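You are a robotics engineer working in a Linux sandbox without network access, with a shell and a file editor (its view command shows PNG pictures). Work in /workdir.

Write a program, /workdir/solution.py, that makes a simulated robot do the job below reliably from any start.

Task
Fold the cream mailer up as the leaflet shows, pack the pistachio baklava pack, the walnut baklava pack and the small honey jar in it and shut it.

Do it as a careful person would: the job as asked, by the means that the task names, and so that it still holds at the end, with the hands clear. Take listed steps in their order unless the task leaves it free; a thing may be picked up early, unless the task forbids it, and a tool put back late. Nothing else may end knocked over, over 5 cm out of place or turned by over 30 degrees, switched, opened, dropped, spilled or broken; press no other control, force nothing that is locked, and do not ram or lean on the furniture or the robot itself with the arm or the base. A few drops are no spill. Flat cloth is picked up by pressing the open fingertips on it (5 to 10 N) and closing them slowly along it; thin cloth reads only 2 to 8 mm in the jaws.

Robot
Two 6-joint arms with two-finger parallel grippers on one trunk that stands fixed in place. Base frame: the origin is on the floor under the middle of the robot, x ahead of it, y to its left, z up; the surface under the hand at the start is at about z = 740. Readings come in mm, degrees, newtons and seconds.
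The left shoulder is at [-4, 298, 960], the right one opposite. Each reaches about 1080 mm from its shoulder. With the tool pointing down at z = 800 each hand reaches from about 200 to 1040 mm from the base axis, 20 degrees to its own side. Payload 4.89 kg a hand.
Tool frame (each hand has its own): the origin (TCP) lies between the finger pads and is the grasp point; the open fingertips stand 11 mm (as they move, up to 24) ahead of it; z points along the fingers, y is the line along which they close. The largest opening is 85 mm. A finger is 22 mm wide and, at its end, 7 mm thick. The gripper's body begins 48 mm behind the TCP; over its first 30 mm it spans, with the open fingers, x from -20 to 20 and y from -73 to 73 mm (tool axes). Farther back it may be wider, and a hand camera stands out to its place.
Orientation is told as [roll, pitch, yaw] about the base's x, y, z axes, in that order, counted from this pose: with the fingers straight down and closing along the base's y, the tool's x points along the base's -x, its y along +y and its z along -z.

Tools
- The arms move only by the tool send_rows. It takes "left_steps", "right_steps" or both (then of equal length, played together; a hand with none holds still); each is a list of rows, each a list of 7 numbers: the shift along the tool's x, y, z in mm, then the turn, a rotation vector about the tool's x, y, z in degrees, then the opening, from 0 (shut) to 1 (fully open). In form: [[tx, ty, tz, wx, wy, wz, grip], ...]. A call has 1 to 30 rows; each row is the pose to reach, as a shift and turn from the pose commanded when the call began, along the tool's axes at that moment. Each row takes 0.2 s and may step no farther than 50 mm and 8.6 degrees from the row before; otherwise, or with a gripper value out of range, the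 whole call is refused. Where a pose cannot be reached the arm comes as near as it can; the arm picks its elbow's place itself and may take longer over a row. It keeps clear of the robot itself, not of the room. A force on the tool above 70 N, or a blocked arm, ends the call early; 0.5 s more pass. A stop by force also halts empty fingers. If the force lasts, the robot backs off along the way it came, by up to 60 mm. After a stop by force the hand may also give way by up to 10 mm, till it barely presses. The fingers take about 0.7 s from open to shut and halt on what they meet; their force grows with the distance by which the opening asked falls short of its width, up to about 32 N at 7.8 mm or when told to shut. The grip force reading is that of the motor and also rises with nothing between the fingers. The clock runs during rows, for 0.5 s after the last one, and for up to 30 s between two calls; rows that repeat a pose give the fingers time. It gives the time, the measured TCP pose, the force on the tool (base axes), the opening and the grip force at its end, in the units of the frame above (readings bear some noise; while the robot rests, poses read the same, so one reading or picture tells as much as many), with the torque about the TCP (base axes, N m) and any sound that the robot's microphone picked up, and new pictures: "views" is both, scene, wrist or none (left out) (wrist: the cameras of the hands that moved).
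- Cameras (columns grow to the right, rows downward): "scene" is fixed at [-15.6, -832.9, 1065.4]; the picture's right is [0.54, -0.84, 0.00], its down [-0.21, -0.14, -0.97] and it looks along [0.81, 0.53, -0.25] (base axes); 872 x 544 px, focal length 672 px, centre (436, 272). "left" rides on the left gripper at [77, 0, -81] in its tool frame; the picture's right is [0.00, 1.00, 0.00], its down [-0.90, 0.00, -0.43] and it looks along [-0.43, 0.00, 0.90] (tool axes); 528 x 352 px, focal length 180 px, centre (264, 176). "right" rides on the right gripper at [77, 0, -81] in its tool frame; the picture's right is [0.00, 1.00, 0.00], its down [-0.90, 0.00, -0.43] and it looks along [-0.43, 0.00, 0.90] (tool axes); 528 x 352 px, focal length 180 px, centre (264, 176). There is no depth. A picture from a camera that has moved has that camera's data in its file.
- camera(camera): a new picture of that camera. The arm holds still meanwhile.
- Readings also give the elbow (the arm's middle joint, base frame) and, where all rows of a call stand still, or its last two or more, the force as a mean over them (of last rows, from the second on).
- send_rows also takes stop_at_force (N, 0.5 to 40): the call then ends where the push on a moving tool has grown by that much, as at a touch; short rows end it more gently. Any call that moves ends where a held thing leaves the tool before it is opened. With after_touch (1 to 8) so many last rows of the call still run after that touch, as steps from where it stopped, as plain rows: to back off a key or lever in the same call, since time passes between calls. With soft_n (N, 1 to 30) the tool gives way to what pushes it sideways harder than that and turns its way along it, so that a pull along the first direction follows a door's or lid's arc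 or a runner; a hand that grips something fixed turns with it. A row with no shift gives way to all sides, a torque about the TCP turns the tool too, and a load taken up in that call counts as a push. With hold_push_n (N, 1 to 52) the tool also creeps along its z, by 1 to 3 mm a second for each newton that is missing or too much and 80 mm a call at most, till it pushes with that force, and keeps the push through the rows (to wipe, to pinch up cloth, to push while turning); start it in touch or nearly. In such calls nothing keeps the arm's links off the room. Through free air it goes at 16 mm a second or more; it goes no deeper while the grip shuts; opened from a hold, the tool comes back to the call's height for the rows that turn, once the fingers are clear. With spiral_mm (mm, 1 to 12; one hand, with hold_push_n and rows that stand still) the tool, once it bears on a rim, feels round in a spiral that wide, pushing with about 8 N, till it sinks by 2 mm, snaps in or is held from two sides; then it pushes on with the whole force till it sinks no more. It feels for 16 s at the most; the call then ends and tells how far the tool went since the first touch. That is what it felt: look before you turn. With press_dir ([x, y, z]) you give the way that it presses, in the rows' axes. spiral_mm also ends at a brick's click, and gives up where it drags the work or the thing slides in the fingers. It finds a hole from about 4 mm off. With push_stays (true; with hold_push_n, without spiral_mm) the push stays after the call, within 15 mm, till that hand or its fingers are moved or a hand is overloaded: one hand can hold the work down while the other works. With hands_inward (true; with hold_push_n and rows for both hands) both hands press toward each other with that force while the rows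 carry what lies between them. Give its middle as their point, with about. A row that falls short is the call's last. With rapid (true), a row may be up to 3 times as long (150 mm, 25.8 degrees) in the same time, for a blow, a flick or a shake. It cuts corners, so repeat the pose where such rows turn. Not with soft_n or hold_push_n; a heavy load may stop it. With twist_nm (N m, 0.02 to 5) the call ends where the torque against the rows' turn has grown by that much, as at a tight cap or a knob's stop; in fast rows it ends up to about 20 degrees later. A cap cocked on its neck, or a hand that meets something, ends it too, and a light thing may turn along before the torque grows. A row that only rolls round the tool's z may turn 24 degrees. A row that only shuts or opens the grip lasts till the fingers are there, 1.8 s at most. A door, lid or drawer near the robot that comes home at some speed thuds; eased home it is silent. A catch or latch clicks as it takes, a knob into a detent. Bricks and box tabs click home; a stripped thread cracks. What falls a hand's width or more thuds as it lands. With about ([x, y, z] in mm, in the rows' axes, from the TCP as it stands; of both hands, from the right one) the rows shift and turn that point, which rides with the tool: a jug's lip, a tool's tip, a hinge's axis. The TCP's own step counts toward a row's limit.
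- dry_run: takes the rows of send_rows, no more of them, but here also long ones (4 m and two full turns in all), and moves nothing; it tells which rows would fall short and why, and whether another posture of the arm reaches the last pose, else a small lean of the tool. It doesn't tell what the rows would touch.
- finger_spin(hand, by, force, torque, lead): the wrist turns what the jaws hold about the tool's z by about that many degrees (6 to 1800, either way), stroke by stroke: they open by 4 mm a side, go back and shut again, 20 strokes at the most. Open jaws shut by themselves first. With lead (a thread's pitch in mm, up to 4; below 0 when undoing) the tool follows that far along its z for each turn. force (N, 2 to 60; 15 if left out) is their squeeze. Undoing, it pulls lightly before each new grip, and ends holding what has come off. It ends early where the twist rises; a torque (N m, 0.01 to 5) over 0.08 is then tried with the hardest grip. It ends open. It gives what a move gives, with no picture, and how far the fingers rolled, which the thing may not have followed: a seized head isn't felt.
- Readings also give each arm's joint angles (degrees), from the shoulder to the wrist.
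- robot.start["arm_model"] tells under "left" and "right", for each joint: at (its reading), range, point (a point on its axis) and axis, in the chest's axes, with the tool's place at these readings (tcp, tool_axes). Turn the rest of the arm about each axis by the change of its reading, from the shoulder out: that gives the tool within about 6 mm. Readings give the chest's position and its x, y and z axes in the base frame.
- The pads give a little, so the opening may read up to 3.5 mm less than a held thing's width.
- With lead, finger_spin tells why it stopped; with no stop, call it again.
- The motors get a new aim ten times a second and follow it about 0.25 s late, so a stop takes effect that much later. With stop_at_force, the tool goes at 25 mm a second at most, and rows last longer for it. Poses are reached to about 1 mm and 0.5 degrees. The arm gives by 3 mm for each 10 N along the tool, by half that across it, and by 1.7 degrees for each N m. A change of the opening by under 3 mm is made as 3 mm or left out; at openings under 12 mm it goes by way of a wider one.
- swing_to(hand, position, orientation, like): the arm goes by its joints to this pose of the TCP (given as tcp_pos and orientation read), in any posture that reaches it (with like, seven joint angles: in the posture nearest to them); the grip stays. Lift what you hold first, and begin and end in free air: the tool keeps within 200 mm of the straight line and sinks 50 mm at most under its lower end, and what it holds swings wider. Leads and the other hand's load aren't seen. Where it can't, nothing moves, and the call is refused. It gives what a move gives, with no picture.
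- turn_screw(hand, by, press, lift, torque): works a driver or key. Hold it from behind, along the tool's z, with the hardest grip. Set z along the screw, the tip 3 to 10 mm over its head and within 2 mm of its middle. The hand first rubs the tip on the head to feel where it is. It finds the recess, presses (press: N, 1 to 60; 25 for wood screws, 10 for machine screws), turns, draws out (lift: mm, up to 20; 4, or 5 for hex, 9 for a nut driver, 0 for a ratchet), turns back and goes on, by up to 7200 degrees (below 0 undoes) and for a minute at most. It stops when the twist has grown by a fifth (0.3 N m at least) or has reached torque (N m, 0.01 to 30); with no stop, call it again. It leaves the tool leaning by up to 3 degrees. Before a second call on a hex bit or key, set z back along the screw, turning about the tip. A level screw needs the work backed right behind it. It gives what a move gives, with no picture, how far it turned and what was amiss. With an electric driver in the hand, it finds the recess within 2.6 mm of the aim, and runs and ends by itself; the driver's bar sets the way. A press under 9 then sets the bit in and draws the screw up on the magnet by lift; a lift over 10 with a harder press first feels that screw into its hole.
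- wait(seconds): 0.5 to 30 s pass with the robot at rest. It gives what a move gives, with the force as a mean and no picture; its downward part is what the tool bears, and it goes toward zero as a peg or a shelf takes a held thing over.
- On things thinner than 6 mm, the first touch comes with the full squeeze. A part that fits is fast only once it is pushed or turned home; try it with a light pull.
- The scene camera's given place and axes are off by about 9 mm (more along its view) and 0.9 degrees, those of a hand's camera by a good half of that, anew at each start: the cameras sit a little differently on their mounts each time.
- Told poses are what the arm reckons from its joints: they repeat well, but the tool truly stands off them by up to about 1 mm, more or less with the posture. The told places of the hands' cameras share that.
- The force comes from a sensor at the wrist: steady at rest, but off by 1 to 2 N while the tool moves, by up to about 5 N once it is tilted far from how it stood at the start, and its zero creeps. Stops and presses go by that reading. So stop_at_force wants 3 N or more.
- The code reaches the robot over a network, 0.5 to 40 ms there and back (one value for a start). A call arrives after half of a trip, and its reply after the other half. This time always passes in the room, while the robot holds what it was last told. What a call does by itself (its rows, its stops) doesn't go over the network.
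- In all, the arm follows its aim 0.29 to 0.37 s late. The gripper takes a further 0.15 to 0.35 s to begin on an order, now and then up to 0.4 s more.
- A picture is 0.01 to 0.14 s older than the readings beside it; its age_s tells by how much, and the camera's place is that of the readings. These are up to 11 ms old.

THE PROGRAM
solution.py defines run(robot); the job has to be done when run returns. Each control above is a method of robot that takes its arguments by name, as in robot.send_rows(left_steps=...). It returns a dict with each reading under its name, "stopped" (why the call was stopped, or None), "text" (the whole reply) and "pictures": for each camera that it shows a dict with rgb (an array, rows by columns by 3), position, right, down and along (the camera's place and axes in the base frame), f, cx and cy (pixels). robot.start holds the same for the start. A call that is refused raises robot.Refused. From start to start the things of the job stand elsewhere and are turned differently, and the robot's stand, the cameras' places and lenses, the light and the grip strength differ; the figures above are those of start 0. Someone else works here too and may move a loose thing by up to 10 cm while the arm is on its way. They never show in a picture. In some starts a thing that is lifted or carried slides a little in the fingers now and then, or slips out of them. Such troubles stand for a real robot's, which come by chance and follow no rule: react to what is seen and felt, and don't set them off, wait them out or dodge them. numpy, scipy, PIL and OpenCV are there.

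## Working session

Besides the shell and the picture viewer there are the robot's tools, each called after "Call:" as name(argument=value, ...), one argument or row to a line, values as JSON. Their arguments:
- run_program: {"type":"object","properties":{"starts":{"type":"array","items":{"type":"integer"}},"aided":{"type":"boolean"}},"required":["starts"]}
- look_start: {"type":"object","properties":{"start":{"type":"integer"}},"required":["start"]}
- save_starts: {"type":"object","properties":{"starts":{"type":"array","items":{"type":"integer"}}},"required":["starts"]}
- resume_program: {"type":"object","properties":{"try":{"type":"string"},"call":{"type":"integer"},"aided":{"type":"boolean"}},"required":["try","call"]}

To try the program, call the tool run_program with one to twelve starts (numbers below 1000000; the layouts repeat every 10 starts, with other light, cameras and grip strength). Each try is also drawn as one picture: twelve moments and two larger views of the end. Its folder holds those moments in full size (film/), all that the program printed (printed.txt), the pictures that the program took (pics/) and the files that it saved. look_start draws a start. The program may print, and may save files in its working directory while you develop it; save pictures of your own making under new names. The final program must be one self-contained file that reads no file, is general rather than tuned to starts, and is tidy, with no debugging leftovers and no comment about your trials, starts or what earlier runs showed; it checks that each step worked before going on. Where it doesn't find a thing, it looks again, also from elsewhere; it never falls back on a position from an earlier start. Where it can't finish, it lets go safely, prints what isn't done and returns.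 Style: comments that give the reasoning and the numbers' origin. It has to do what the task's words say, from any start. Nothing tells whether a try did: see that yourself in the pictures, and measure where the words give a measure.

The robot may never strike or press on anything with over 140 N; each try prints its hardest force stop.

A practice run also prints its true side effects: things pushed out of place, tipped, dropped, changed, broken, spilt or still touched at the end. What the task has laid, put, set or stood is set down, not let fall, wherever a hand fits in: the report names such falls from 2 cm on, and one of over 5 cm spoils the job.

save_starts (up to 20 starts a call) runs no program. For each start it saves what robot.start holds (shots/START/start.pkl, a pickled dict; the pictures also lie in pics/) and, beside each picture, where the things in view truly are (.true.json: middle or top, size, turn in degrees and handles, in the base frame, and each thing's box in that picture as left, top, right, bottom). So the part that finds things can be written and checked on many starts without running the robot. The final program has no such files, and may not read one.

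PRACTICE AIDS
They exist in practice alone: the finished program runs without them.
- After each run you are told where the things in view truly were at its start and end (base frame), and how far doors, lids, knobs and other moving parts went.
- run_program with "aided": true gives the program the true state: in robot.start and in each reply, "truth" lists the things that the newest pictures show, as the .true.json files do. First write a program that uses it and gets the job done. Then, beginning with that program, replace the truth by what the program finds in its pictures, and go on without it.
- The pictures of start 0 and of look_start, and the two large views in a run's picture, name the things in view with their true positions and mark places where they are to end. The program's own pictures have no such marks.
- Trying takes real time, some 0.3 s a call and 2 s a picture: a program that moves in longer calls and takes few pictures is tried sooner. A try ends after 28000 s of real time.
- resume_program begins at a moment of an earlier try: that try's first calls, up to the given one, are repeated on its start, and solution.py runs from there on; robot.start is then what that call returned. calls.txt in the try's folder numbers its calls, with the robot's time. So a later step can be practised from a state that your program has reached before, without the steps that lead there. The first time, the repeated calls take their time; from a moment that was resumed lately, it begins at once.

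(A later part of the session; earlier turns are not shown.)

Call:
resume_program(
  try="040_start8",
  call=257,
  aided=true,
)

```text
start 8: the program ran to its end; ended at 615 s after 79 calls; force stops 0; side effects: none; picture: runs/043_start8/film.png
truly, at the start (base frame, mm): cream mailer middle [699.0, -322.0, 741.0], turned -126.0 degrees; pistachio baklava pack middle [934.0, -87.0, 754.0], turned -95.0 degrees; cream mailer inside top [702.0, -324.0, 743.0], turned -126.0 degrees; walnut baklava pack middle [978.0, -278.0, 754.0], turned -11.0 degrees; small honey jar middle [618.0, -639.0, 756.0], turned -164.0 degrees; cream mailer right front ear middle [562.0, -365.0, 741.0], turned to -0.0 degrees (shut 90.0, open 0.0); cream mailer right inner wall middle [587.0, -477.0, 741.0], turned to 0.0 degrees (shut 90.0, open 0.0); cream mailer right wall top middle [607.0, -450.0, 741.0], turned to 0.0 degrees (shut 90.0, open 0.0); cream mailer right outer wall middle [626.0, -422.0, 741.0], turned to -0.0 degrees (shut 90.0, open 0.0); cream mailer left front ear middle [697.0, -178.0, 741.0], turned to -0.0 degrees (shut 90.0, open 0.0); cream mailer front wall middle [629.0, -271.0, 741.0], turned to 0.0 degrees (shut 90.0, open 0.0); cream mailer right back ear middle [701.0, -465.0, 741.0], turned to 0.0 degrees (shut 90.0, open 0.0); cream mailer left wall top middle [791.0, -194.0, 741.0], turned to 0.0 degrees (shut 90.0, open 0.0); cream mailer left inner wall middle [811.0, -167.0, 741.0], turned to 0.0 degrees (shut 90.0, open 0.0); cream mailer left outer wall middle [772.0, -221.0, 741.0], turned to -0.0 degrees (shut 90.0, open 0.0)
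truly, at the end (base frame, mm): cream mailer middle [751.0, -293.0, 741.0], turned -100.0 degrees; pistachio baklava pack middle [760.0, -245.0, 757.0], turned 170.0 degrees; cream mailer inside top [754.0, -294.0, 743.0], turned -100.0 degrees; walnut baklava pack middle [752.0, -289.0, 757.0], turned -10.0 degrees; small honey jar middle [744.0, -340.0, 759.0], turned -53.0 degrees; cream mailer tuck flap middle [681.0, -281.0, 826.0], turned to 52.7 degrees (shut 90.0, open 0.0); cream mailer lid middle [754.0, -294.0, 822.0], turned to 68.2 degrees (shut 90.0, open 0.0); cream mailer back wall middle [806.0, -302.0, 772.0], turned to 91.3 degrees (shut 90.0, open 0.0); cream mailer front wall middle [695.0, -284.0, 772.0], turned to 91.1 degrees (shut 90.0, open 0.0); cream mailer right wall top middle [735.0, -382.0, 802.0], turned to 92.6 degrees (shut 90.0, open 0.0); cream mailer left lid wing middle [760.0, -211.0, 801.0], turned to 88.5 degrees (shut 90.0, open 0.0); cream mailer right lid wing middle [732.0, -374.0, 801.0], turned to 88.5 degrees (shut 90.0, open 0.0); cream mailer right back ear middle [766.0, -387.0, 770.0], turned to 89.5 degrees (shut 90.0, open 0.0); cream mailer left wall top middle [766.0, -204.0, 802.0], turned to 94.3 degrees (shut 90.0, open 0.0); cream mailer right inner wall middle [736.0, -378.0, 772.0], turned to 86.7 degrees (shut 90.0, open 0.0); cream mailer right outer wall middle [735.0, -385.0, 772.0], turned to 89.6 degrees (shut 90.0, open 0.0)
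truly, parts that move: cream mailer right front ear turns from 90 (shut) to 0 (open) degrees: -0 at the start, -0 to -0 on the way, -0 at the end; cream mailer right inner wall turns from 90 (shut) to 0 (open) degrees: 0 at the start, 0 to 86.7 on the way, 86.7 at the end; cream mailer right wall top turns from 90 (shut) to 0 (open) degrees: 0 at the start, 0 to 92.8 on the way, 92.6 at the end; cream mailer right outer wall turns from 90 (shut) to 0 (open) degrees: -0 at the start, -0 to 89.6 on the way, 89.6 at the end; cream mailer left front ear turns from 90 (shut) to 0 (open) degrees: -0 at the start, -0 to -0 on the way, -0 at the end; cream mailer front wall turns from 90 (shut) to 0 (open) degrees: 0 at the start, 0 to 91.4 on the way, 91.1 at the end; cream mailer right back ear turns from 90 (shut) to 0 (open) degrees: 0 at the start, 0 to 89.5 on the way, 89.5 at the end; cream mailer left wall top turns from 90 (shut) to 0 (open) degrees: 0 at the start, 0 to 94.5 on the way, 94.3 at the end
on lid L 1.3 0.7 0.3 R -0.1 0.6 0.4 | [ 2. -5.  1.]  wL=88 wR=88 tL=94 tR=93 iR=87 oR=90 iL=85 lid=44 front=91 back=91
lowered L 1.0 0.5 0.1 R -0.3 -0.6 5.2 | [  2. -19.   0.]  wL=89 wR=89 lid=84
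bend 1 L 0.0 1.0 1.4 R -0.4 -1.7 6.5 | [  2. -19.   0.]  lid=88 tuck=3
bend 6 L -2.2 -7.1 14.5 R 1.0 2.1 7.0 | [  2. -18.   0.]  lid=87 tuck=35
bend 11 L -2.2 -15.4 29.8 R 0.1 3.0 7.1 | [ 3. -7.  1.]  lid=86 tuck=55
bend 16 L -0.8 -0.3 -0.8 R 0.8 0.6 6.5 | [ 3. -7.  1.]  lid=87 tuck=25
bent L -0.2 0.6 -0.6 R -0.4 -0.6 -1.0 | [ 3. -7.  1.]  lid=68
toggle [-112.    78.1] L -0.6 -0.3 -0.2 R -0.9 0.3 -0.7 | [ 3. -7.  1.]  
toggle [-99.   78.1] L -0.8 -0.6 0.0 R -0.7 0.2 -0.7 | [3. 1. 0.]  
toggle [-87.   62.1] L -1.3 -5.7 0.8 R 0.2 4.9 -1.8 | [4. 3. 0.]  lid=65 tuck=50
toggle [-76.   58.1] L -1.9 -4.8 0.3 R -0.2 5.2 -1.7 | [4. 3. 0.]  lid=61 tuck=69
toggle [-64.   68.1] L -0.8 -3.7 -0.2 R -0.5 4.4 -1.2 | [4. 3. 0.]  lid=52 tuck=83
toggle [-34.   69.1] L -0.8 -3.0 -0.1 R -0.5 3.3 -0.9 | [4. 3. 0.]  wL=88 wR=88 oL=90 lid=42 tuck=116
toggle [-60.   82.1] L -0.8 -0.6 0.0 R -0.3 2.0 0.0 | [3. 2. 0.]  tuck=81
toggle [-80.   96.1] L -0.7 0.2 -0.5 R -1.0 0.3 -0.7 | [3. 2. 0.]  tuck=60
toggle [-95.  100.1] L -0.7 0.6 -0.3 R -1.2 0.2 -0.8 | [3. 2. 0.]  
tuck [50.  46.8] L -0.4 0.3 0.2 R -0.8 0.3 -0.9 | [3. 2. 0.]  tuck=66
tuck [50.  64.5] L 0.1 -0.7 0.4 R -1.0 0.3 -0.8 | [3. 2. 0.]  lid=45 tuck=75
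tuck [50.  82.3] L -0.0 -1.5 0.6 R -0.8 1.3 -0.9 | [3. 2. 0.]  tuck=86 back=90
tuck [ 50. 100.] L -0.2 -2.4 0.2 R -0.8 2.0 -0.9 | [3. 2. 0.]  lid=46 tuck=100
tuck [ 49. 116.] L -0.8 -2.7 0.8 R -0.8 3.1 -1.2 | [3. 2. 0.]  lid=44 tuck=111
tuck [ 48. 132.] L -1.0 -2.7 0.3 R -0.9 3.1 -1.3 | [3. 2. 0.]  lid=42 tuck=124
tuck [ 62.2 124.5] L -0.2 -1.4 1.4 R -0.8 3.0 -1.0 | [3. 2. 0.]  lid=56 tuck=118
tuck [ 67. 122.] L -0.8 -1.8 0.3 R -0.9 2.6 -1.0 | [3. 2. 0.]  lid=59 tuck=116
off L 0.0 0.4 -0.9 R -0.9 0.9 -1.2 | [3. 2. 0.]  tuck=67
down L -1.0 -0.4 5.6 R -1.0 -0.2 -0.8 | [ 4. 14.  0.]  wL=89 wR=89 lid=86 tuck=55 back=91
None
pressed L -1.4 -0.3 9.7 R -1.3 -0.3 -0.6 | [ 4. 14.  0.]  tuck=48
free L -0.3 0.2 -1.0 R -1.1 0.2 -0.9 | [ 4. 14.  0.]  lid=68 tuck=53
later L -0.4 0.1 -0.9 R -1.2 -0.2 -0.5 | [ 4. 14.  0.]
```

```bash
cd /workdir; ls; wc -l src/*.py dev/*.py; cat dev/steps.sh; cat dev/mk.py; cat dev/extra.py
```

```text
dev
geo0.py
pics
runs
shots
solution.py
src
start0
view
   176 src/10_geom.py
    75 src/20_card.py
    24 src/25_push.py
   193 src/30_vision.py
   104 src/35_items.py
   139 src/40_arms.py
   185 src/45_moves.py
   192 src/50_scene.py
   137 src/55_carry.py
   378 src/60_job.py
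    72 dev/cal1.py
    24 dev/e1.py
    23 dev/e2.py
    21 dev/e3.py
    37 dev/e4.py
    22 dev/e5.py
    17 dev/e6.py
    20 dev/e7.py
    52 dev/extra.py
    49 dev/hooks.py
   108 dev/lib.py
    21 dev/load.py
     9 dev/mk.py
    11 dev/o1.py
    12 dev/o2.py
    12 dev/o3.py
    11 dev/o4.py
    15 dev/o5.py
    18 dev/o6.py
     5 dev/o7.py
   100 dev/opt.py
    12 dev/rect.py
    15 dev/rect2.py
     9 dev/sheet.py
    18 dev/sil.py
    12 dev/t1.py
    12 dev/t10.py
    23 dev/t11.py
    20 dev/t12.py
    30 dev/t13.py
    14 dev/t14.py
     9 dev/t15.py
    10 dev/t16.py
    12 dev/t17.py
    11 dev/t18.py
    10 dev/t19.py
    16 dev/t2.py
    16 dev/t20.py
    18 dev/t21.py
     9 dev/t22.py
    18 dev/t3.py
    27 dev/t4.py
    10 dev/t5.py
     5 dev/t6.py
    23 dev/t7.py
     8 dev/t8.py
    13 dev/t9.py
    26 dev/tab.py
  2668 total
S1="j.choose_places(); j.put_things_ready()"
S2="bring_to_edge"
S3="j.raise_back_wall(); j.see_box(j.side)"
S4="raise_front_wall"
S5="j.fold_ears(-j.side); j.release(j.side); j.fold_ears(j.side); j.right_wall('back'); j.right_wall('front')"
S6="j.roll_side(j.side); j.see_box(j.side); j.release(-j.side); j.hold(j.side, FLOOR_HOLD, 32); j.see_box(-j.side); j.roll_side(-j.side); j.release(j.side); j.see_box(j.side)"
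S7="j.move_box(); j.see_box(j.side)"
S8="j.pack(PISTACHIO); j.see_box(j.side)"
S9="j.pack(WALNUT); j.see_box(j.side)"
S10="j.pack(JAR); j.see_box(j.side)"
S11="j.fold_wings(); j.see_box(j.side)"
S12="j.tuck_in()"
S13="j.press_lid(); j.see_box(j.side)"
"""mk.py [run:mark] step... -> solution.py (dev build); prints the call to resume from"""
import sys,glob,re
a=sys.argv[1:]; S='None'
if re.match(r'\d+_start\d+:',a[0]):
    run,tag=a.pop(0).split(':',1); L=[l.split('|') for l in open(f'/workdir/runs/{run}/marks.txt') if tag in l.split('|')[0]][-1]; S=L[2].strip()
    c=[l.split() for l in open(f'/workdir/runs/{run}/calls.txt') if 'wait' in l]; print('resume',run,'call',min(c,key=lambda w:abs(float(w[1])-float(L[1])))[0])
src=''.join(open(f).read() for f in sorted(glob.glob('/workdir/src/*.py')))
out=src+open('/workdir/dev/hooks.py').read()+open('/workdir/dev/extra.py').read()+'\nRESUME = %s\nSTEPS = %r\n'%(S.replace('np.float64',''),[s if '(' in s else 'j.%s()'%s for s in a])
compile(out,'solution.py','exec'); open('/workdir/solution.py','w').write(out)
def box_view(self, side, eye=(190, -170, 220), target=(20, 10, 35)):
    hand = HAND_OF[side]; eye = np.array(eye, float); sight = unit(np.array(target) - eye)
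    R0 = axes_from(sight, -Z); R = R0 @ turn(Y, 18)
    self.travel(hand, *self.in_base(side, eye - R @ CAMERA_MOUNT, R), 85)
    return self.arms.view(hand)
def see_box(self, side):
    v = box_view(self, side); hand = HAND_OF[side]
    KEEP.append(dict(camera=hand, picture=v.picture, hands={h: (*self.arms.pose(h), self.arms.gap(h)) for h in HANDS}, fix=self.arms.fix[hand], box=self.box.copy(), angles=dict(self.angles), tbox=true_box(), tang=true_angles(False), seen=list(true_angles()), edge=self.edge, things={n: TRUTH.get(n) for n in THINGS}))
    self.note('see', None); self.box = true_box(); self.angles.update({k: a for k, a in true_angles().items() if abs(a) > 1 or k in self.angles})
Job.see_box = see_box
def crease_test(j):
    j.hold(1, FRONT_HOLD, 30); j.see_box(-1)
    P = lambda a: pushing(FRONT_KEYS, 'front', a)
    j.approach(-1, P(60), [0, -50, 30]); j.work(-1, [P(60)])
    def cyc(tag, peak, secs, low=66):
        j.work(-1, [P(a) for a in np.linspace(70, peak, 12)], rest=3); j.note(tag + ' peak')
        if secs: j.arms.take(j.arms.robot.wait(seconds=secs)); j.note('   after hold')
        j.work(-1, [P(a) for a in np.linspace(peak - 6, low, 10)]); j.note('   rest')
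    cyc('again', 164, 0); cyc('again', 164, 0); cyc('hold10', 164, 10); cyc('hold25', 164, 25)
    j.arms.take(j.arms.robot.wait(seconds=20)); j.note('later')
def ear_steps(j, side, name, keys=None):
    j.hold(-side, FLOOR_HOLD); j.see_box(side); walls = {w: j.angles[w] for w in ('front', 'back')}
    A = np.linspace(0, 145, 8); sweep = [pushing(keys or EAR_KEYS[name], (name, 1), a, walls) for a in A]
    behind = sweep[0][0] + [0, 43, 0], sweep[0][1]
    j.approach(side, behind, [36, 0, 8]); j.note('off'); j.work(side, [behind], rest=1); j.note('behind')
    j.work(side, [(sweep[0][0] + [0, 20, 0], sweep[0][1])], rest=1); j.note('half')
    for a, p in zip(A, sweep): j.work(side, [p], rest=1); j.note('%d' % a)
    for a, p in list(zip(A, sweep))[-2:-5:-1]: j.work(side, [p], rest=1); j.note('%d' % a)
def dry(j, side, pose, tag=''):
    a = j.arms; h = HAND_OF[side]; p0, R0 = a.pose(h); q, Q = j.in_base(side, *pose[:2])
    t = a.robot.dry_run(**{h + '_steps': [np.r_[R0.T @ (q - p0), turn_vector(R0.T @ Q), 0].tolist()]})['text']
    print(tag, round(stretch(h, q, Q)), 'ok' if 'every row' in t else t.split('(row 1:')[-1][:150])
def probe(j):
    print(j.arms.readings['right_joint angles'], relative(j.box, j.arms.pose('right')[0]))
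    for lean in (55, 45):
        for yaw in (0, 15, 30):
            R = turn(Z, yaw) @ from_front(lean)
            for tip in ([192, -95, -22], [192, -50, -32], [160, -47, 40]): dry(j, 1, (tip - 11 * R[:, 2], R), '%d %d %s' % (lean, yaw, tip))
def closeup(j, side, eye, target, up=18):
    hand = HAND_OF[side]; eye = np.array(eye, float); R = axes_from(unit(np.array(target) - eye), -Z) @ turn(Y, up)
    j.travel(hand, *j.in_base(side, eye - R @ CAMERA_MOUNT, R), 85); return j.arms.view(hand)
def tabs(j):
    j.release(-1); j.park('right')
    for tip, R in (([215, 42, 14], axes_from(leaning(Y, 15), -Y)), ([110, -2, 75], axes_from(leaning(Y, 12), -Y))):
        j.travel('left', *j.in_base(-1, tip - 11 * R[:, 2], R), 85); j.arms.view('left')
def press_top(j, side):
    R = from_front(15); h = HAND_OF[side]
    pose = pressing(88, 0, R, 0, 64)
    j.approach(side, pose, 25 * Z); j.work(side, [pose], rest=1); j.note('above')
    for n in (6, 12, 25):
        r = j.arms.press(h, n); print([l for l in r['text'].split('\n') if not l.startswith(('left', 'right', 'chest'))], [k for k in r if not k.startswith(('left', 'right', 'chest'))]); j.note('press %d z=%.1f' % (n, j.arms.pose(h)[0][2] - pose[0][2] - 740))
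    j.leave(side, [0, 0, 30]); j.note('off'); j.see_box(side)
```

```bash
cd /workdir; cat src/10_geom.py src/20_card.py src/25_push.py
```

```text
import re
from itertools import product

import cv2
import numpy as np
from scipy.optimize import least_squares
from scipy.spatial import cKDTree
from scipy.spatial.transform import Rotation

# ---------------------------------------------------------------- geometry (mm, degrees)

X, Y, Z = np.eye(3)
TABLE = 740.0
HANDS = ('left', 'right')
OTHER = {'left': 'right', 'right': 'left'}
HAND_OF = {-1: 'left', 1: 'right'}      # each hand works on its own side of the box
TOOL_DOWN = np.diag([-1.0, 1.0, -1.0])  # tool axes at orientation [0, 0, 0]


class Trouble(Exception):
    """A step cannot be finished."""


def first(items):
    return items[0]


def norm(v):
    return float(np.linalg.norm(v))


def unit(v):
    return np.asarray(v, float) / norm(v)


def wrap(angle, period=360):
    return (angle + period / 2) % period - period / 2


def turn(axis, angle):
    return cv2.Rodrigues(unit(axis) * np.radians(angle))[0]


def turn_vector(R):
    return Rotation.from_matrix(R).as_rotvec(degrees=True)


def axes_from(along, camera):
    """Tool axes with the fingers pointing `along` and the camera's side toward `camera`."""
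    z = unit(along)
    x = unit(np.asarray(camera, float) - z * (z @ camera))
    return np.column_stack([x, np.cross(z, x), z])


def leaning(direction, angle):
    """Finger direction that is `angle` off straight down, toward a level direction."""
    a = np.radians(angle)
    return unit([direction[0], direction[1], 0]) * np.sin(a) - Z * np.cos(a)


def on_table(pose, points):
    """Base-frame place of points given relative to a pose (x, y, yaw) on the table."""
    return np.asarray(points, float) @ turn(Z, pose[2]).T + [pose[0], pose[1], TABLE]


def relative(pose, points):
    return (np.asarray(points, float) - [pose[0], pose[1], TABLE]) @ turn(Z, pose[2])


def along_outline(corners, spacing):
    """Points along a closed counter-clockwise outline, and their outward normals."""
    points, normals = [], []
    for a, b in zip(corners, np.roll(corners, -1, axis=0)):
        n = max(1, round(norm(b - a) / spacing))
        d = unit(b - a)
        points += [a + (b - a) * (i + 0.5) / n for i in range(n)]
        normals += [(d[1], -d[0])] * n
    return np.array(points), np.array(normals)


def depth_in(corners, points):
    """How far plane points lie inside a convex counter-clockwise outline (below 0: outside)."""
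    sides = np.roll(corners, -1, axis=0) - corners
    inward = sides[:, ::-1] * [-1, 1] / np.linalg.norm(sides, axis=1, keepdims=True)
    return (points[..., :2] @ inward.T - (corners * inward).sum(1)).min(-1)


# ---------------------------------------------------------------- the arms
# Lengths from the arm model: upper arm 425, forearm 392, then offsets of 134 and 100,
# and 242 from the last wrist joint to the TCP.

SHOULDER = {'left': np.array([60.0, 420, 960]), 'right': np.array([60.0, -420, 960])}
WRIST_SIDE = {'left': -134.0, 'right': 134.0}
FULL_STRETCH = 425.0 + 392.0
ARM_RADIUS = 60.0       # with the joints' caps


def wrist_link(hand, tcp, along):
    """Direction of the 100 mm wrist link, and the forearm's end as seen from the shoulder."""
    wrist = tcp - 242 * along - SHOULDER[hand]
    side = WRIST_SIDE[hand]
    swing = np.arctan2(wrist[1], wrist[0]) - np.arcsin(side / max(140, norm(wrist[:2])))
    across = np.array([-np.sin(swing), np.cos(swing), 0])
    link = unit(np.cross(along, across))
    return link, wrist - side * across - 100 * link


def stretch(hand, tcp, R):
    return norm(wrist_link(hand, tcp, R[:, 2])[1])


def spare_reach(hand, tcp, R):
    """How far the arm is from fully stretched, and its wrist from the column under the shoulder.

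    dry_run shows the wrist to meet that column within 175 mm, and a little sooner lower down.
    """
    x, y, z = end = wrist_link(hand, tcp, R[:, 2])[1]
    return min(FULL_STRETCH - 3 - norm(end), norm([x, y, max(z, 0)]) - 175 + 0.1 * min(z, 0))


def arm_points(hand, tcp, R):
    """Points on the middle line of the wrist's links and the forearm, with the elbow up."""
    link, end = wrist_link(hand, tcp, R[:, 2])
    span = min(norm(end), FULL_STRETCH)
    toward = (425 ** 2 - 392 ** 2 + span ** 2) / (2 * span)
    up = unit(Z - unit(end) * unit(end)[2])
    elbow = unit(end) * toward + up * np.sqrt(max(425 ** 2 - toward ** 2, 0))
    wrist = tcp - 242 * R[:, 2]
    joints = [wrist - 15 * R[:, 2], wrist - 100 * link, SHOULDER[hand] + end, SHOULDER[hand] + elbow]
    return np.vstack([np.linspace(a, b, n) for a, b, n in zip(joints, joints[1:], (4, 5, 12))])


def spin_of(hand, tcp, R):
    """Angle of the last joint: 0 with the camera toward the arm, stops at 175 either way."""
    back = -wrist_link(hand, tcp, R[:, 2])[0]
    return np.degrees(np.arctan2(np.cross(back, R[:, 0]) @ R[:, 2], back @ R[:, 0]))


def with_spin(hand, tcp, along, spin):
    return axes_from(along, turn(along, spin) @ -wrist_link(hand, tcp, along)[0])


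def tip_ahead(gap):
    """Fingertips ahead of the TCP: 11 when open, 24 when shut, on links 57.5 long."""
    return np.sqrt(57.5 ** 2 - (gap / 2 - 5.5) ** 2) - 33.1


CAMERA_MOUNT = np.array([77.0, 0, -81])
BOX_CORNERS = np.array([(x, y, z) for x in (-1, 1) for y in (-1, 1) for z in (-1, 1)], float)


def gripper_parts(gap):
    """The hand as boxes (middle, axes, half sizes) in the tool frame, from its silhouette."""
    def block(x0, x1, half_y, z0, z1):
        return (np.array([x0 + x1, 0, z0 + z1]) / 2, np.eye(3),
                np.array([(x1 - x0) / 2, half_y, (z1 - z0) / 2]))

    def bar(a, b, half_x, half_y):
        a, b = np.r_[0, a], np.r_[0, b]
        return (a + b) / 2, axes_from(b - a, X), np.array([half_x, half_y, norm(b - a) / 2])

    parts = []
    y, tip = gap / 2, tip_ahead(gap)
    knuckle_y, knuckle_z = 57 + 5.5 * np.sqrt(gap / 85), -65 - 24.5 * gap / 85
    for s in (1, -1):
        parts += [bar((s * (y + 4), tip), (s * (y + 4), tip - 38), 11, 4),              # pad
                  bar((s * (y + 10), tip - 6), (s * (y + 10), tip - 45), 9, 3.5),        # its back
                  bar((s * (y + 3), tip - 43), (s * (y + 30), tip - 53), 13, 6.5),       # links
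                  bar((s * (y + 25.5), tip - 51), (s * (knuckle_y + 2), knuckle_z - 4), 13, 6),
                  bar((s * (y + 7.5), tip - 41), (s * 13, -80), 18.5, 6),
                  bar((s * (knuckle_y + 4), knuckle_z), (s * 30, -84), 13, 8)]
    tilted = turn(Y, -25)
    return parts + [block(-14, 14, 25, -65, -48), block(-15, 15, 42, -100, -62),        # palm
                    block(-36, 36, 36, -250, -100), block(-53, -29, 15, -121, -79),     # wrist, plug
                    (np.array([52.0, 0, -112]), tilted, np.array([22.0, 8, 6])),        # camera's arm
                    (np.array([80.0, 0, -96]), tilted, np.array([14.0, 15, 14]))]       # camera


# ---------------------------------------------------------------- the mailer
# Box frame: origin on the table under the middle of the floor, x to the right, y toward the
# lid. Panels are given as they lie in the flat blank, measured in pictures from above.

CARD = 3.0
WALL_Y, LID_Y, TUCK_Y = 56.5, 117.5, 226.8      # creases across the blank
EAR_X, WING_X = 89.7, 81.2                      # creases along it
OUTER_X, TOP_X, INNER_X = 93.3, 154.2, 161.1


def convex(points):
    return cv2.convexHull(np.array(points, np.float32))[:, 0].astype(float)


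def build_panels():
    """name: (parent, point on the crease, crease axis, outline); parents come first."""
    def both(half):
        return [(s * x, y) for x, y in half for s in (1, -1)]

    def panel(parent, crease, away, outline):
        return parent, np.array([*crease, CARD / 2]), np.cross(away, Z), convex(outline)

    panels = {
        'floor': panel(None, (0, 0), X, both([(OUTER_X, -WALL_Y), (OUTER_X, WALL_Y)])),
        'front': panel('floor', (0, -WALL_Y), -Y, both([(EAR_X, -WALL_Y), (EAR_X, -LID_Y)])),
        'back': panel('floor', (0, WALL_Y), Y, both([(EAR_X, WALL_Y), (EAR_X, LID_Y)])),
        'lid': panel('back', (0, LID_Y), Y, both([(WING_X, LID_Y), (WING_X, TUCK_Y)])),
        'tuck': panel('lid', (0, TUCK_Y), Y, both([(77.5, TUCK_Y), (77.3, 264), (72, 277), (59, 282)])),
    }
    ear = [(EAR_X, 60), (142, 60), (142, 100), (117, 114), (EAR_X, 115.5)]
    wing = [(WING_X, 119.5), (101, 126.5), (113, 137), (124.5, 151), (133.8, 168),
            (133.8, 202.5), (WING_X, 221)]
    for s in (1, -1):
        def side(parent, x, outline):
            return panel(parent, (s * x, 0), s * X, [(s * a, b) for a, b in outline])

        def strip(x0, half0, x1, half1):
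            return [(x0, -half0), (x0, half0), (x1, -half1), (x1, half1)]

        panels['front ear', s] = side('front', EAR_X, [(x, -y) for x, y in ear])
        panels['back ear', s] = side('back', EAR_X, ear)
        panels['wing', s] = side('lid', WING_X, wing)
        panels['outer', s] = side('floor', OUTER_X, strip(OUTER_X, 58, TOP_X, 58))
        panels['top', s] = side(('outer', s), TOP_X, strip(TOP_X, 54, INNER_X, 54))
        panels['inner', s] = side(('top', s), INNER_X, strip(INNER_X, 53.8, 220, 51))
    return panels


PANELS = build_panels()


def placed(angles):
    """For each panel the turn and shift that carry it from the flat blank to its folded place."""
    frames = {None: (np.eye(3), np.zeros(3))}
    for name, (parent, crease, axis, _) in PANELS.items():
        R, t = frames[parent]
        fold = turn(axis, angles.get(name, 0.0))
        frames[name] = R @ fold, t + R @ (crease - fold @ crease)
    return frames


def flat_outline(spacing):
    """Points and outward normals on the rim of the flat blank, away from cuts between panels."""
    rim = [along_outline(p[3], spacing) for p in PANELS.values()]
    points, normals = (np.vstack(part) for part in zip(*rim))
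    free = np.all([depth_in(p[3], points + 6 * normals) < -1 for p in PANELS.values()], axis=0)
    free &= np.hypot(points[:, 0], points[:, 1] + LID_Y) > 14      # the thumb notch
    free &= (abs(points[:, 0]) < 219) | (abs(abs(points[:, 1]) - 30) > 13)      # the tabs
    n = free.sum()
    return np.c_[points[free], np.full(n, CARD)], np.c_[normals[free], np.zeros(n)]


RIM, RIM_NORMALS = flat_outline(5)


def fingertip_on(point, push, R, gap=0.0):
    """TCP at which the leading corner of the fingertips touches `point`, pushing along `push`."""
    # An edge or face that lies within 6 degrees of the card bears along its whole width.
    lead = np.clip(R.T @ push / 0.1, -1, 1)
    return point - R @ [11 * lead[0], (gap / 2 + 7.5) * lead[1], tip_ahead(gap)]


def between(keys, at):
    """Row of a table of keys (first column ascending) at `at`; the last six columns are the
    finger and camera directions, which come back as tool axes."""
    keys = np.array(keys, float)
    i = min(max(np.searchsorted(keys[:, 0], at) - 1, 0), len(keys) - 2)
    share = np.clip((at - keys[i, 0]) / (keys[i + 1, 0] - keys[i, 0]), 0, 1)
    a, b = (axes_from(k[-6:-3], k[-3:]) for k in keys[i:i + 2])
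    R = a @ cv2.Rodrigues(np.radians(turn_vector(a.T @ b)) * share)[0]
    return (keys[i] + (keys[i + 1] - keys[i]) * share)[1:-6], R


def mirrored(side, tcp, R):
    """A right-hand pose in the box frame, carried over to the given side."""
    flip = np.array([side, 1, 1])
    return tcp * flip, axes_from(R[:, 2] * flip, R[:, 0] * flip)
```

```bash
cd /workdir; cat src/45_moves.py
```

```text
# ---------------------------------------------------------------- the folds, as hand poses
# All are given for the right hand in the box frame and mirrored for the left. The finger and
# camera directions come from a search for the widest clearance between the hand's boxes and
# the card, within both arms' reach.
#
# A crease springs back by 0.455 of its bend plus 4 degrees (measured by bending and letting
# go), so a wall has to be bent to about 150 degrees to stay upright.

EDGE_Y = -32.0      # the table's edge under the blank: the front wall and a strip hang over it


def on_panel(angles, name, x, y):
    """A point of a panel's outer face (as placed in the flat blank), and the way into the card."""
    R, t = placed(angles)[name]
    return R @ [x, y, 0] + t, R[:, 2]


def pushing(keys, name, angle, angles=None):
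    """Hand pose that holds a panel at `angle`; keys: (angle, x, y, fingers, camera)."""
    (x, y), R = between(keys, angle)
    return fingertip_on(*on_panel({**(angles or {}), name: angle}, name, x, y), R), R


def pressing(x, y, R, gap=0.0, height=0.0):
    """Hand pose with the fingertips on the lying card at (x, y), or `height` above it."""
    return fingertip_on(np.array([x, y, CARD + height]), -Z, R, gap), R


def from_front(lean):
    return axes_from(leaning(Y, lean), -Y)


# The hand slips under the wing like a spatula and works in toward the back wall itself.
BACK_KEYS = [(42, 77, 128, -0.86, -0.25, -0.45, -0.25, -0.52, 0.82),
             (60, 77, 113, -0.87, -0.29, -0.40, -0.03, -0.73, 0.68),
             (90, 76, 106, -0.81, -0.29, -0.51, 0.05, -0.90, 0.43),
             (120, 55, 106, -0.69, -0.33, -0.65, 0.32, -0.94, 0.14),
             (150, 40, 106, -0.60, -0.31, -0.74, 0.54, -0.83, -0.10)]
FRONT_HAND = from_front(47)
FRONT_KEYS = [(angle, -14, y, *FRONT_HAND[:, 2], *FRONT_HAND[:, 0]) for angle, y in ((30, -107), (90, -101))]
FRONT_HOLD = pressing(46, 16, axes_from((-0.48, 0.16, -0.86), (0.22, -0.93, -0.29)))
FLOOR_HOLD = pressing(24, 9, axes_from((-0.38, 0.17, -0.91), (0.75, -0.51, -0.41)))
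WALL_KEYS = {'back': BACK_KEYS, 'front': [(a, 55, -103, -0.2, 0.25, -0.95, 0, -1, 0) for a in (0, 1)]}

# The fingertips circle an ear's crease: (angle, radius, height, fingers, camera). They stay low,
# as a push high up tips the wall until the ear digs into the floor. The ear leads by 17 degrees.
EAR_KEYS = {'back ear': [(-50, 76, 26, -0.50, 0.53, -0.68, 0.3, -0.6, -0.7),
                         (-25, 58, 21, -0.55, 0.48, -0.68, 0.3, -0.7, -0.7),
                         (30, 49, 18, -0.48, 0.37, -0.79, 0.3, -0.8, -0.6),
                         (90, 42, 14, -0.30, 0.28, -0.91, 0.5, -0.8, -0.4),
                         (148, 42, 15, -0.35, 0.33, -0.88, 0.4, -0.8, -0.4)],
            'front ear': [(-62, 46, 22, -0.12, 0.15, -0.98, 0, -1, 0),
                          (0, 42, 16, -0.15, 0.15, -0.98, 0, -1, 0),
                          (90, 42, 14, -0.28, 0.08, -0.96, 0, -1, 0),
                          (148, 42, 14, -0.36, -0.06, -0.93, 0, -1, 0)]}


def round_ear(name, angle):
    (radius, height), R = between(EAR_KEYS[name], angle)
    tips = ([EAR_X, WALL_Y, height] + turn(Z, -angle) @ X * radius) * [1, 1 if name == 'back ear' else -1, 1]
    return tips - tip_ahead(0) * R[:, 2], R


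def see_saw(edge_y, tilt):
    """Open fingers astride the table's edge: one tips the blank up, the other lays it down again.

    The overbent lid later meets this hand and is bent back a little, which makes room.
    """
    tcp, R = pressing(0, -2, turn(Z, -30) @ from_front(58), 85, 0.5)
    return edge_y * Y + turn(X, tilt) @ tcp, turn(X, tilt) @ R


def jaws(inner_x, gap, y, z, lean, yaw=0):
    """Pose and opening with the tip of the inner pad, the one toward the box, at (inner_x, y, z)."""
    R = turn(Z, yaw) @ from_front(lean)
    return np.array([inner_x, y, z]) + turn(Z, yaw) @ X * gap / 2 - tip_ahead(gap) * R[:, 2], R, gap


# One finger lifts the side from under its overhang and bends the top fold over; the other then
# comes down outside the wall and keeps it upright while the jaws shut on both layers.
SIDE_LIFT = [jaws(*row) for row in (
    (152, 85, -49, -32, 50, -22), (152, 85, -49, -8, 50, -22), (151, 85, -49, 6, 50, -22),
    (144, 85, -49, 21, 50, -22), (133, 85, -48, 32, 50, -18), (120, 85, -46, 40, 50, -10), (108, 85, -45, 45, 48))]
SIDE_OVER = [jaws(*row) for row in (
    (108, 85, -41, 75, 43), (106, 85, -35, 110, 36), (91, 85, -32, 114, 33), (77, 85, -28, 111, 30),
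    (59, 85, -20, 95, 26), (48, 78, -10, 76, 22), (45, 66, -2, 62, 20))]
SIDE_DOWN = [jaws(*row) for row in (
    (45, 54, 4, 52, 20), (47, 49, 8, 42, 20), (52, 44, 8, 30, 20), (60, 36, 8, 20, 20), (67, 29, 8, 13, 20))]
SIDE_PINCH = [jaws(80, 14, 8, 13, 20), jaws(89, 0, 8, 13, 20)]
STRIP_PRESS = pressing(86, 0, from_front(20), 0, 64)

WALL_GRIP = jaws(77, 26, -8, 44, 20)


# ---------------------------------------------------------------- packing and shutting, as hand poses

UPRIGHT = {'back': 90, 'front': 90, 'lid': -10,
           **{(name, s): 90 for name in ('front ear', 'back ear', 'outer', 'top', 'inner') for s in (1, -1)}}
WIDTH = {PISTACHIO: 44, WALNUT: 44, JAR: 42}
# The knuckles fit between the side walls only near the middle. So each pack is set down there
# and pushed aside, which leaves the jar a place and the wings 6 mm: (x set down, x pushed to).
PACK_PLACES = {PISTACHIO: (-18, -52), WALNUT: (18, -7)}
JAR_X = 44


def holding(name, pose, tilt, level=0.0):
    """Base-frame hand pose round a thing; the fingers close along the pose's x and lean toward its y.

    The grip is high on the thing, so that the fingers' links stay above the box's walls.
    """
    R = turn(Z, pose[2]) @ from_front(tilt)
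    tips = on_table(pose, [0, 7 * np.sin(np.radians(tilt)), level + (19 if name == JAR else 13)])
    return tips - tip_ahead(WIDTH[name]) * R[:, 2], R


def nudging(x):
    """Fingers a little apart, flat against the side of a pack whose middle is at x."""
    R = axes_from(leaning(Y, 8), X)
    return np.array([x + 22 + 11, -1, 15]) - tip_ahead(14) * R[:, 2], R, 14


def backstop(point, push, along, camera):
    """Shut fingertips 1 mm off a wall, to keep the light box from sliding when pushed."""
    R = axes_from(along, camera)
    return fingertip_on(np.array(point), push, R), R


SIDE_STOP = backstop([OUTER_X + CARD / 2, 0, 22], -X, (-0.55, 0.25, -0.8), -Y)
BACK_STOP = backstop([0, WALL_Y + CARD / 2, 45], -Y, (-0.4, -0.22, -0.89), (0.75, 0.65, 0))


def on_wing(wing, lid):
    """Jaws on a wing's upper corner, leaning 15 degrees away from the lid so as to clear the tuck."""
    F, t = placed({'back': 90, 'lid': lid, ('wing', 1): wing})['wing', 1]
    R = F @ axes_from(turn(Z, -15) @ -Y, X)
    return F @ [WING_X + 26, LID_Y + 73, CARD / 2] + t - tip_ahead(0) * R[:, 2], R


# (wing, lid): the wings' roots pass between the side walls once the lid is at 22 degrees.
WING_PATH = [(25, 14), (70, 12), (96, 14), (95, 30), (93, 52)]


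def astride_wing(wing, lid):
    """Jaws round the wing where it stands, but already turned as they will grip it: that saves reach."""
    (tcp, R), turned = on_wing(wing, lid), on_wing(*WING_PATH[0])[1]
    return tcp + tip_ahead(0) * (R[:, 2] - turned[:, 2]), turned


def from_aside(lean):
    """As from the front, but also pointing inward, which suits the far arm's reach."""
    return turn(X, lean) @ turn(Y, 18) @ from_front(0)


def rear_edge_at(point, lean):
    R = from_aside(lean)
    return point - R @ [-11, 0, tip_ahead(0)], R


def on_tuck(lid, tuck, lean, out=33):
    """The fingertips' rear edge on a spot of the tuck, `out` mm from its crease."""
    return rear_edge_at(on_panel({'back': 90, 'lid': lid, 'tuck': tuck}, 'tuck', 0, TUCK_Y + out)[0], lean)


# A push on the stiff tuck's face only shuts the lid, so the tuck is first bent over the front wall.
TUCK_OVER_WALL = [on_tuck(87, tuck, 10, 42) for tuck in (*range(-24, 69, 6), 50, 35, 20, 0, -25)]
# Pushing its edge toward the lid's hinge with the fingers' side then raises the lid and bends the
# tuck to 110 degrees, as in a toggle. The fingertips' places are (y, z).
TUCK_TOGGLE = [rear_edge_at(np.array([0, y, z]), 3) for y, z in (
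    (-112, 78), (-99, 78), (-87, 62), (-76, 58), (-64, 68), (-34, 69), (-60, 82), (-80, 96), (-95, 100))]
# (lid, tuck): the tuck's edge clears the front wall while the lid is short of 59 degrees.
TUCK_PATH = [(50, 35), (50, 100), (48, 132), (67, 122)]


def on_lid(lid, out=95, lean=22, x=0):
    R = from_aside(lean)
    return fingertip_on(*on_panel({'back': 90, 'lid': lid}, 'lid', x, LID_Y + out), R), R


def finely(path, step):
    """A table of angles with rows put in, so that none changes by more than `step` at a time."""
    path = np.array(path, float)
    return np.vstack([path[:1]] + [np.linspace(a, b, int(np.ceil(abs(b - a).max() / step)) + 1)[1:]
                                   for a, b in zip(path, path[1:])])
```

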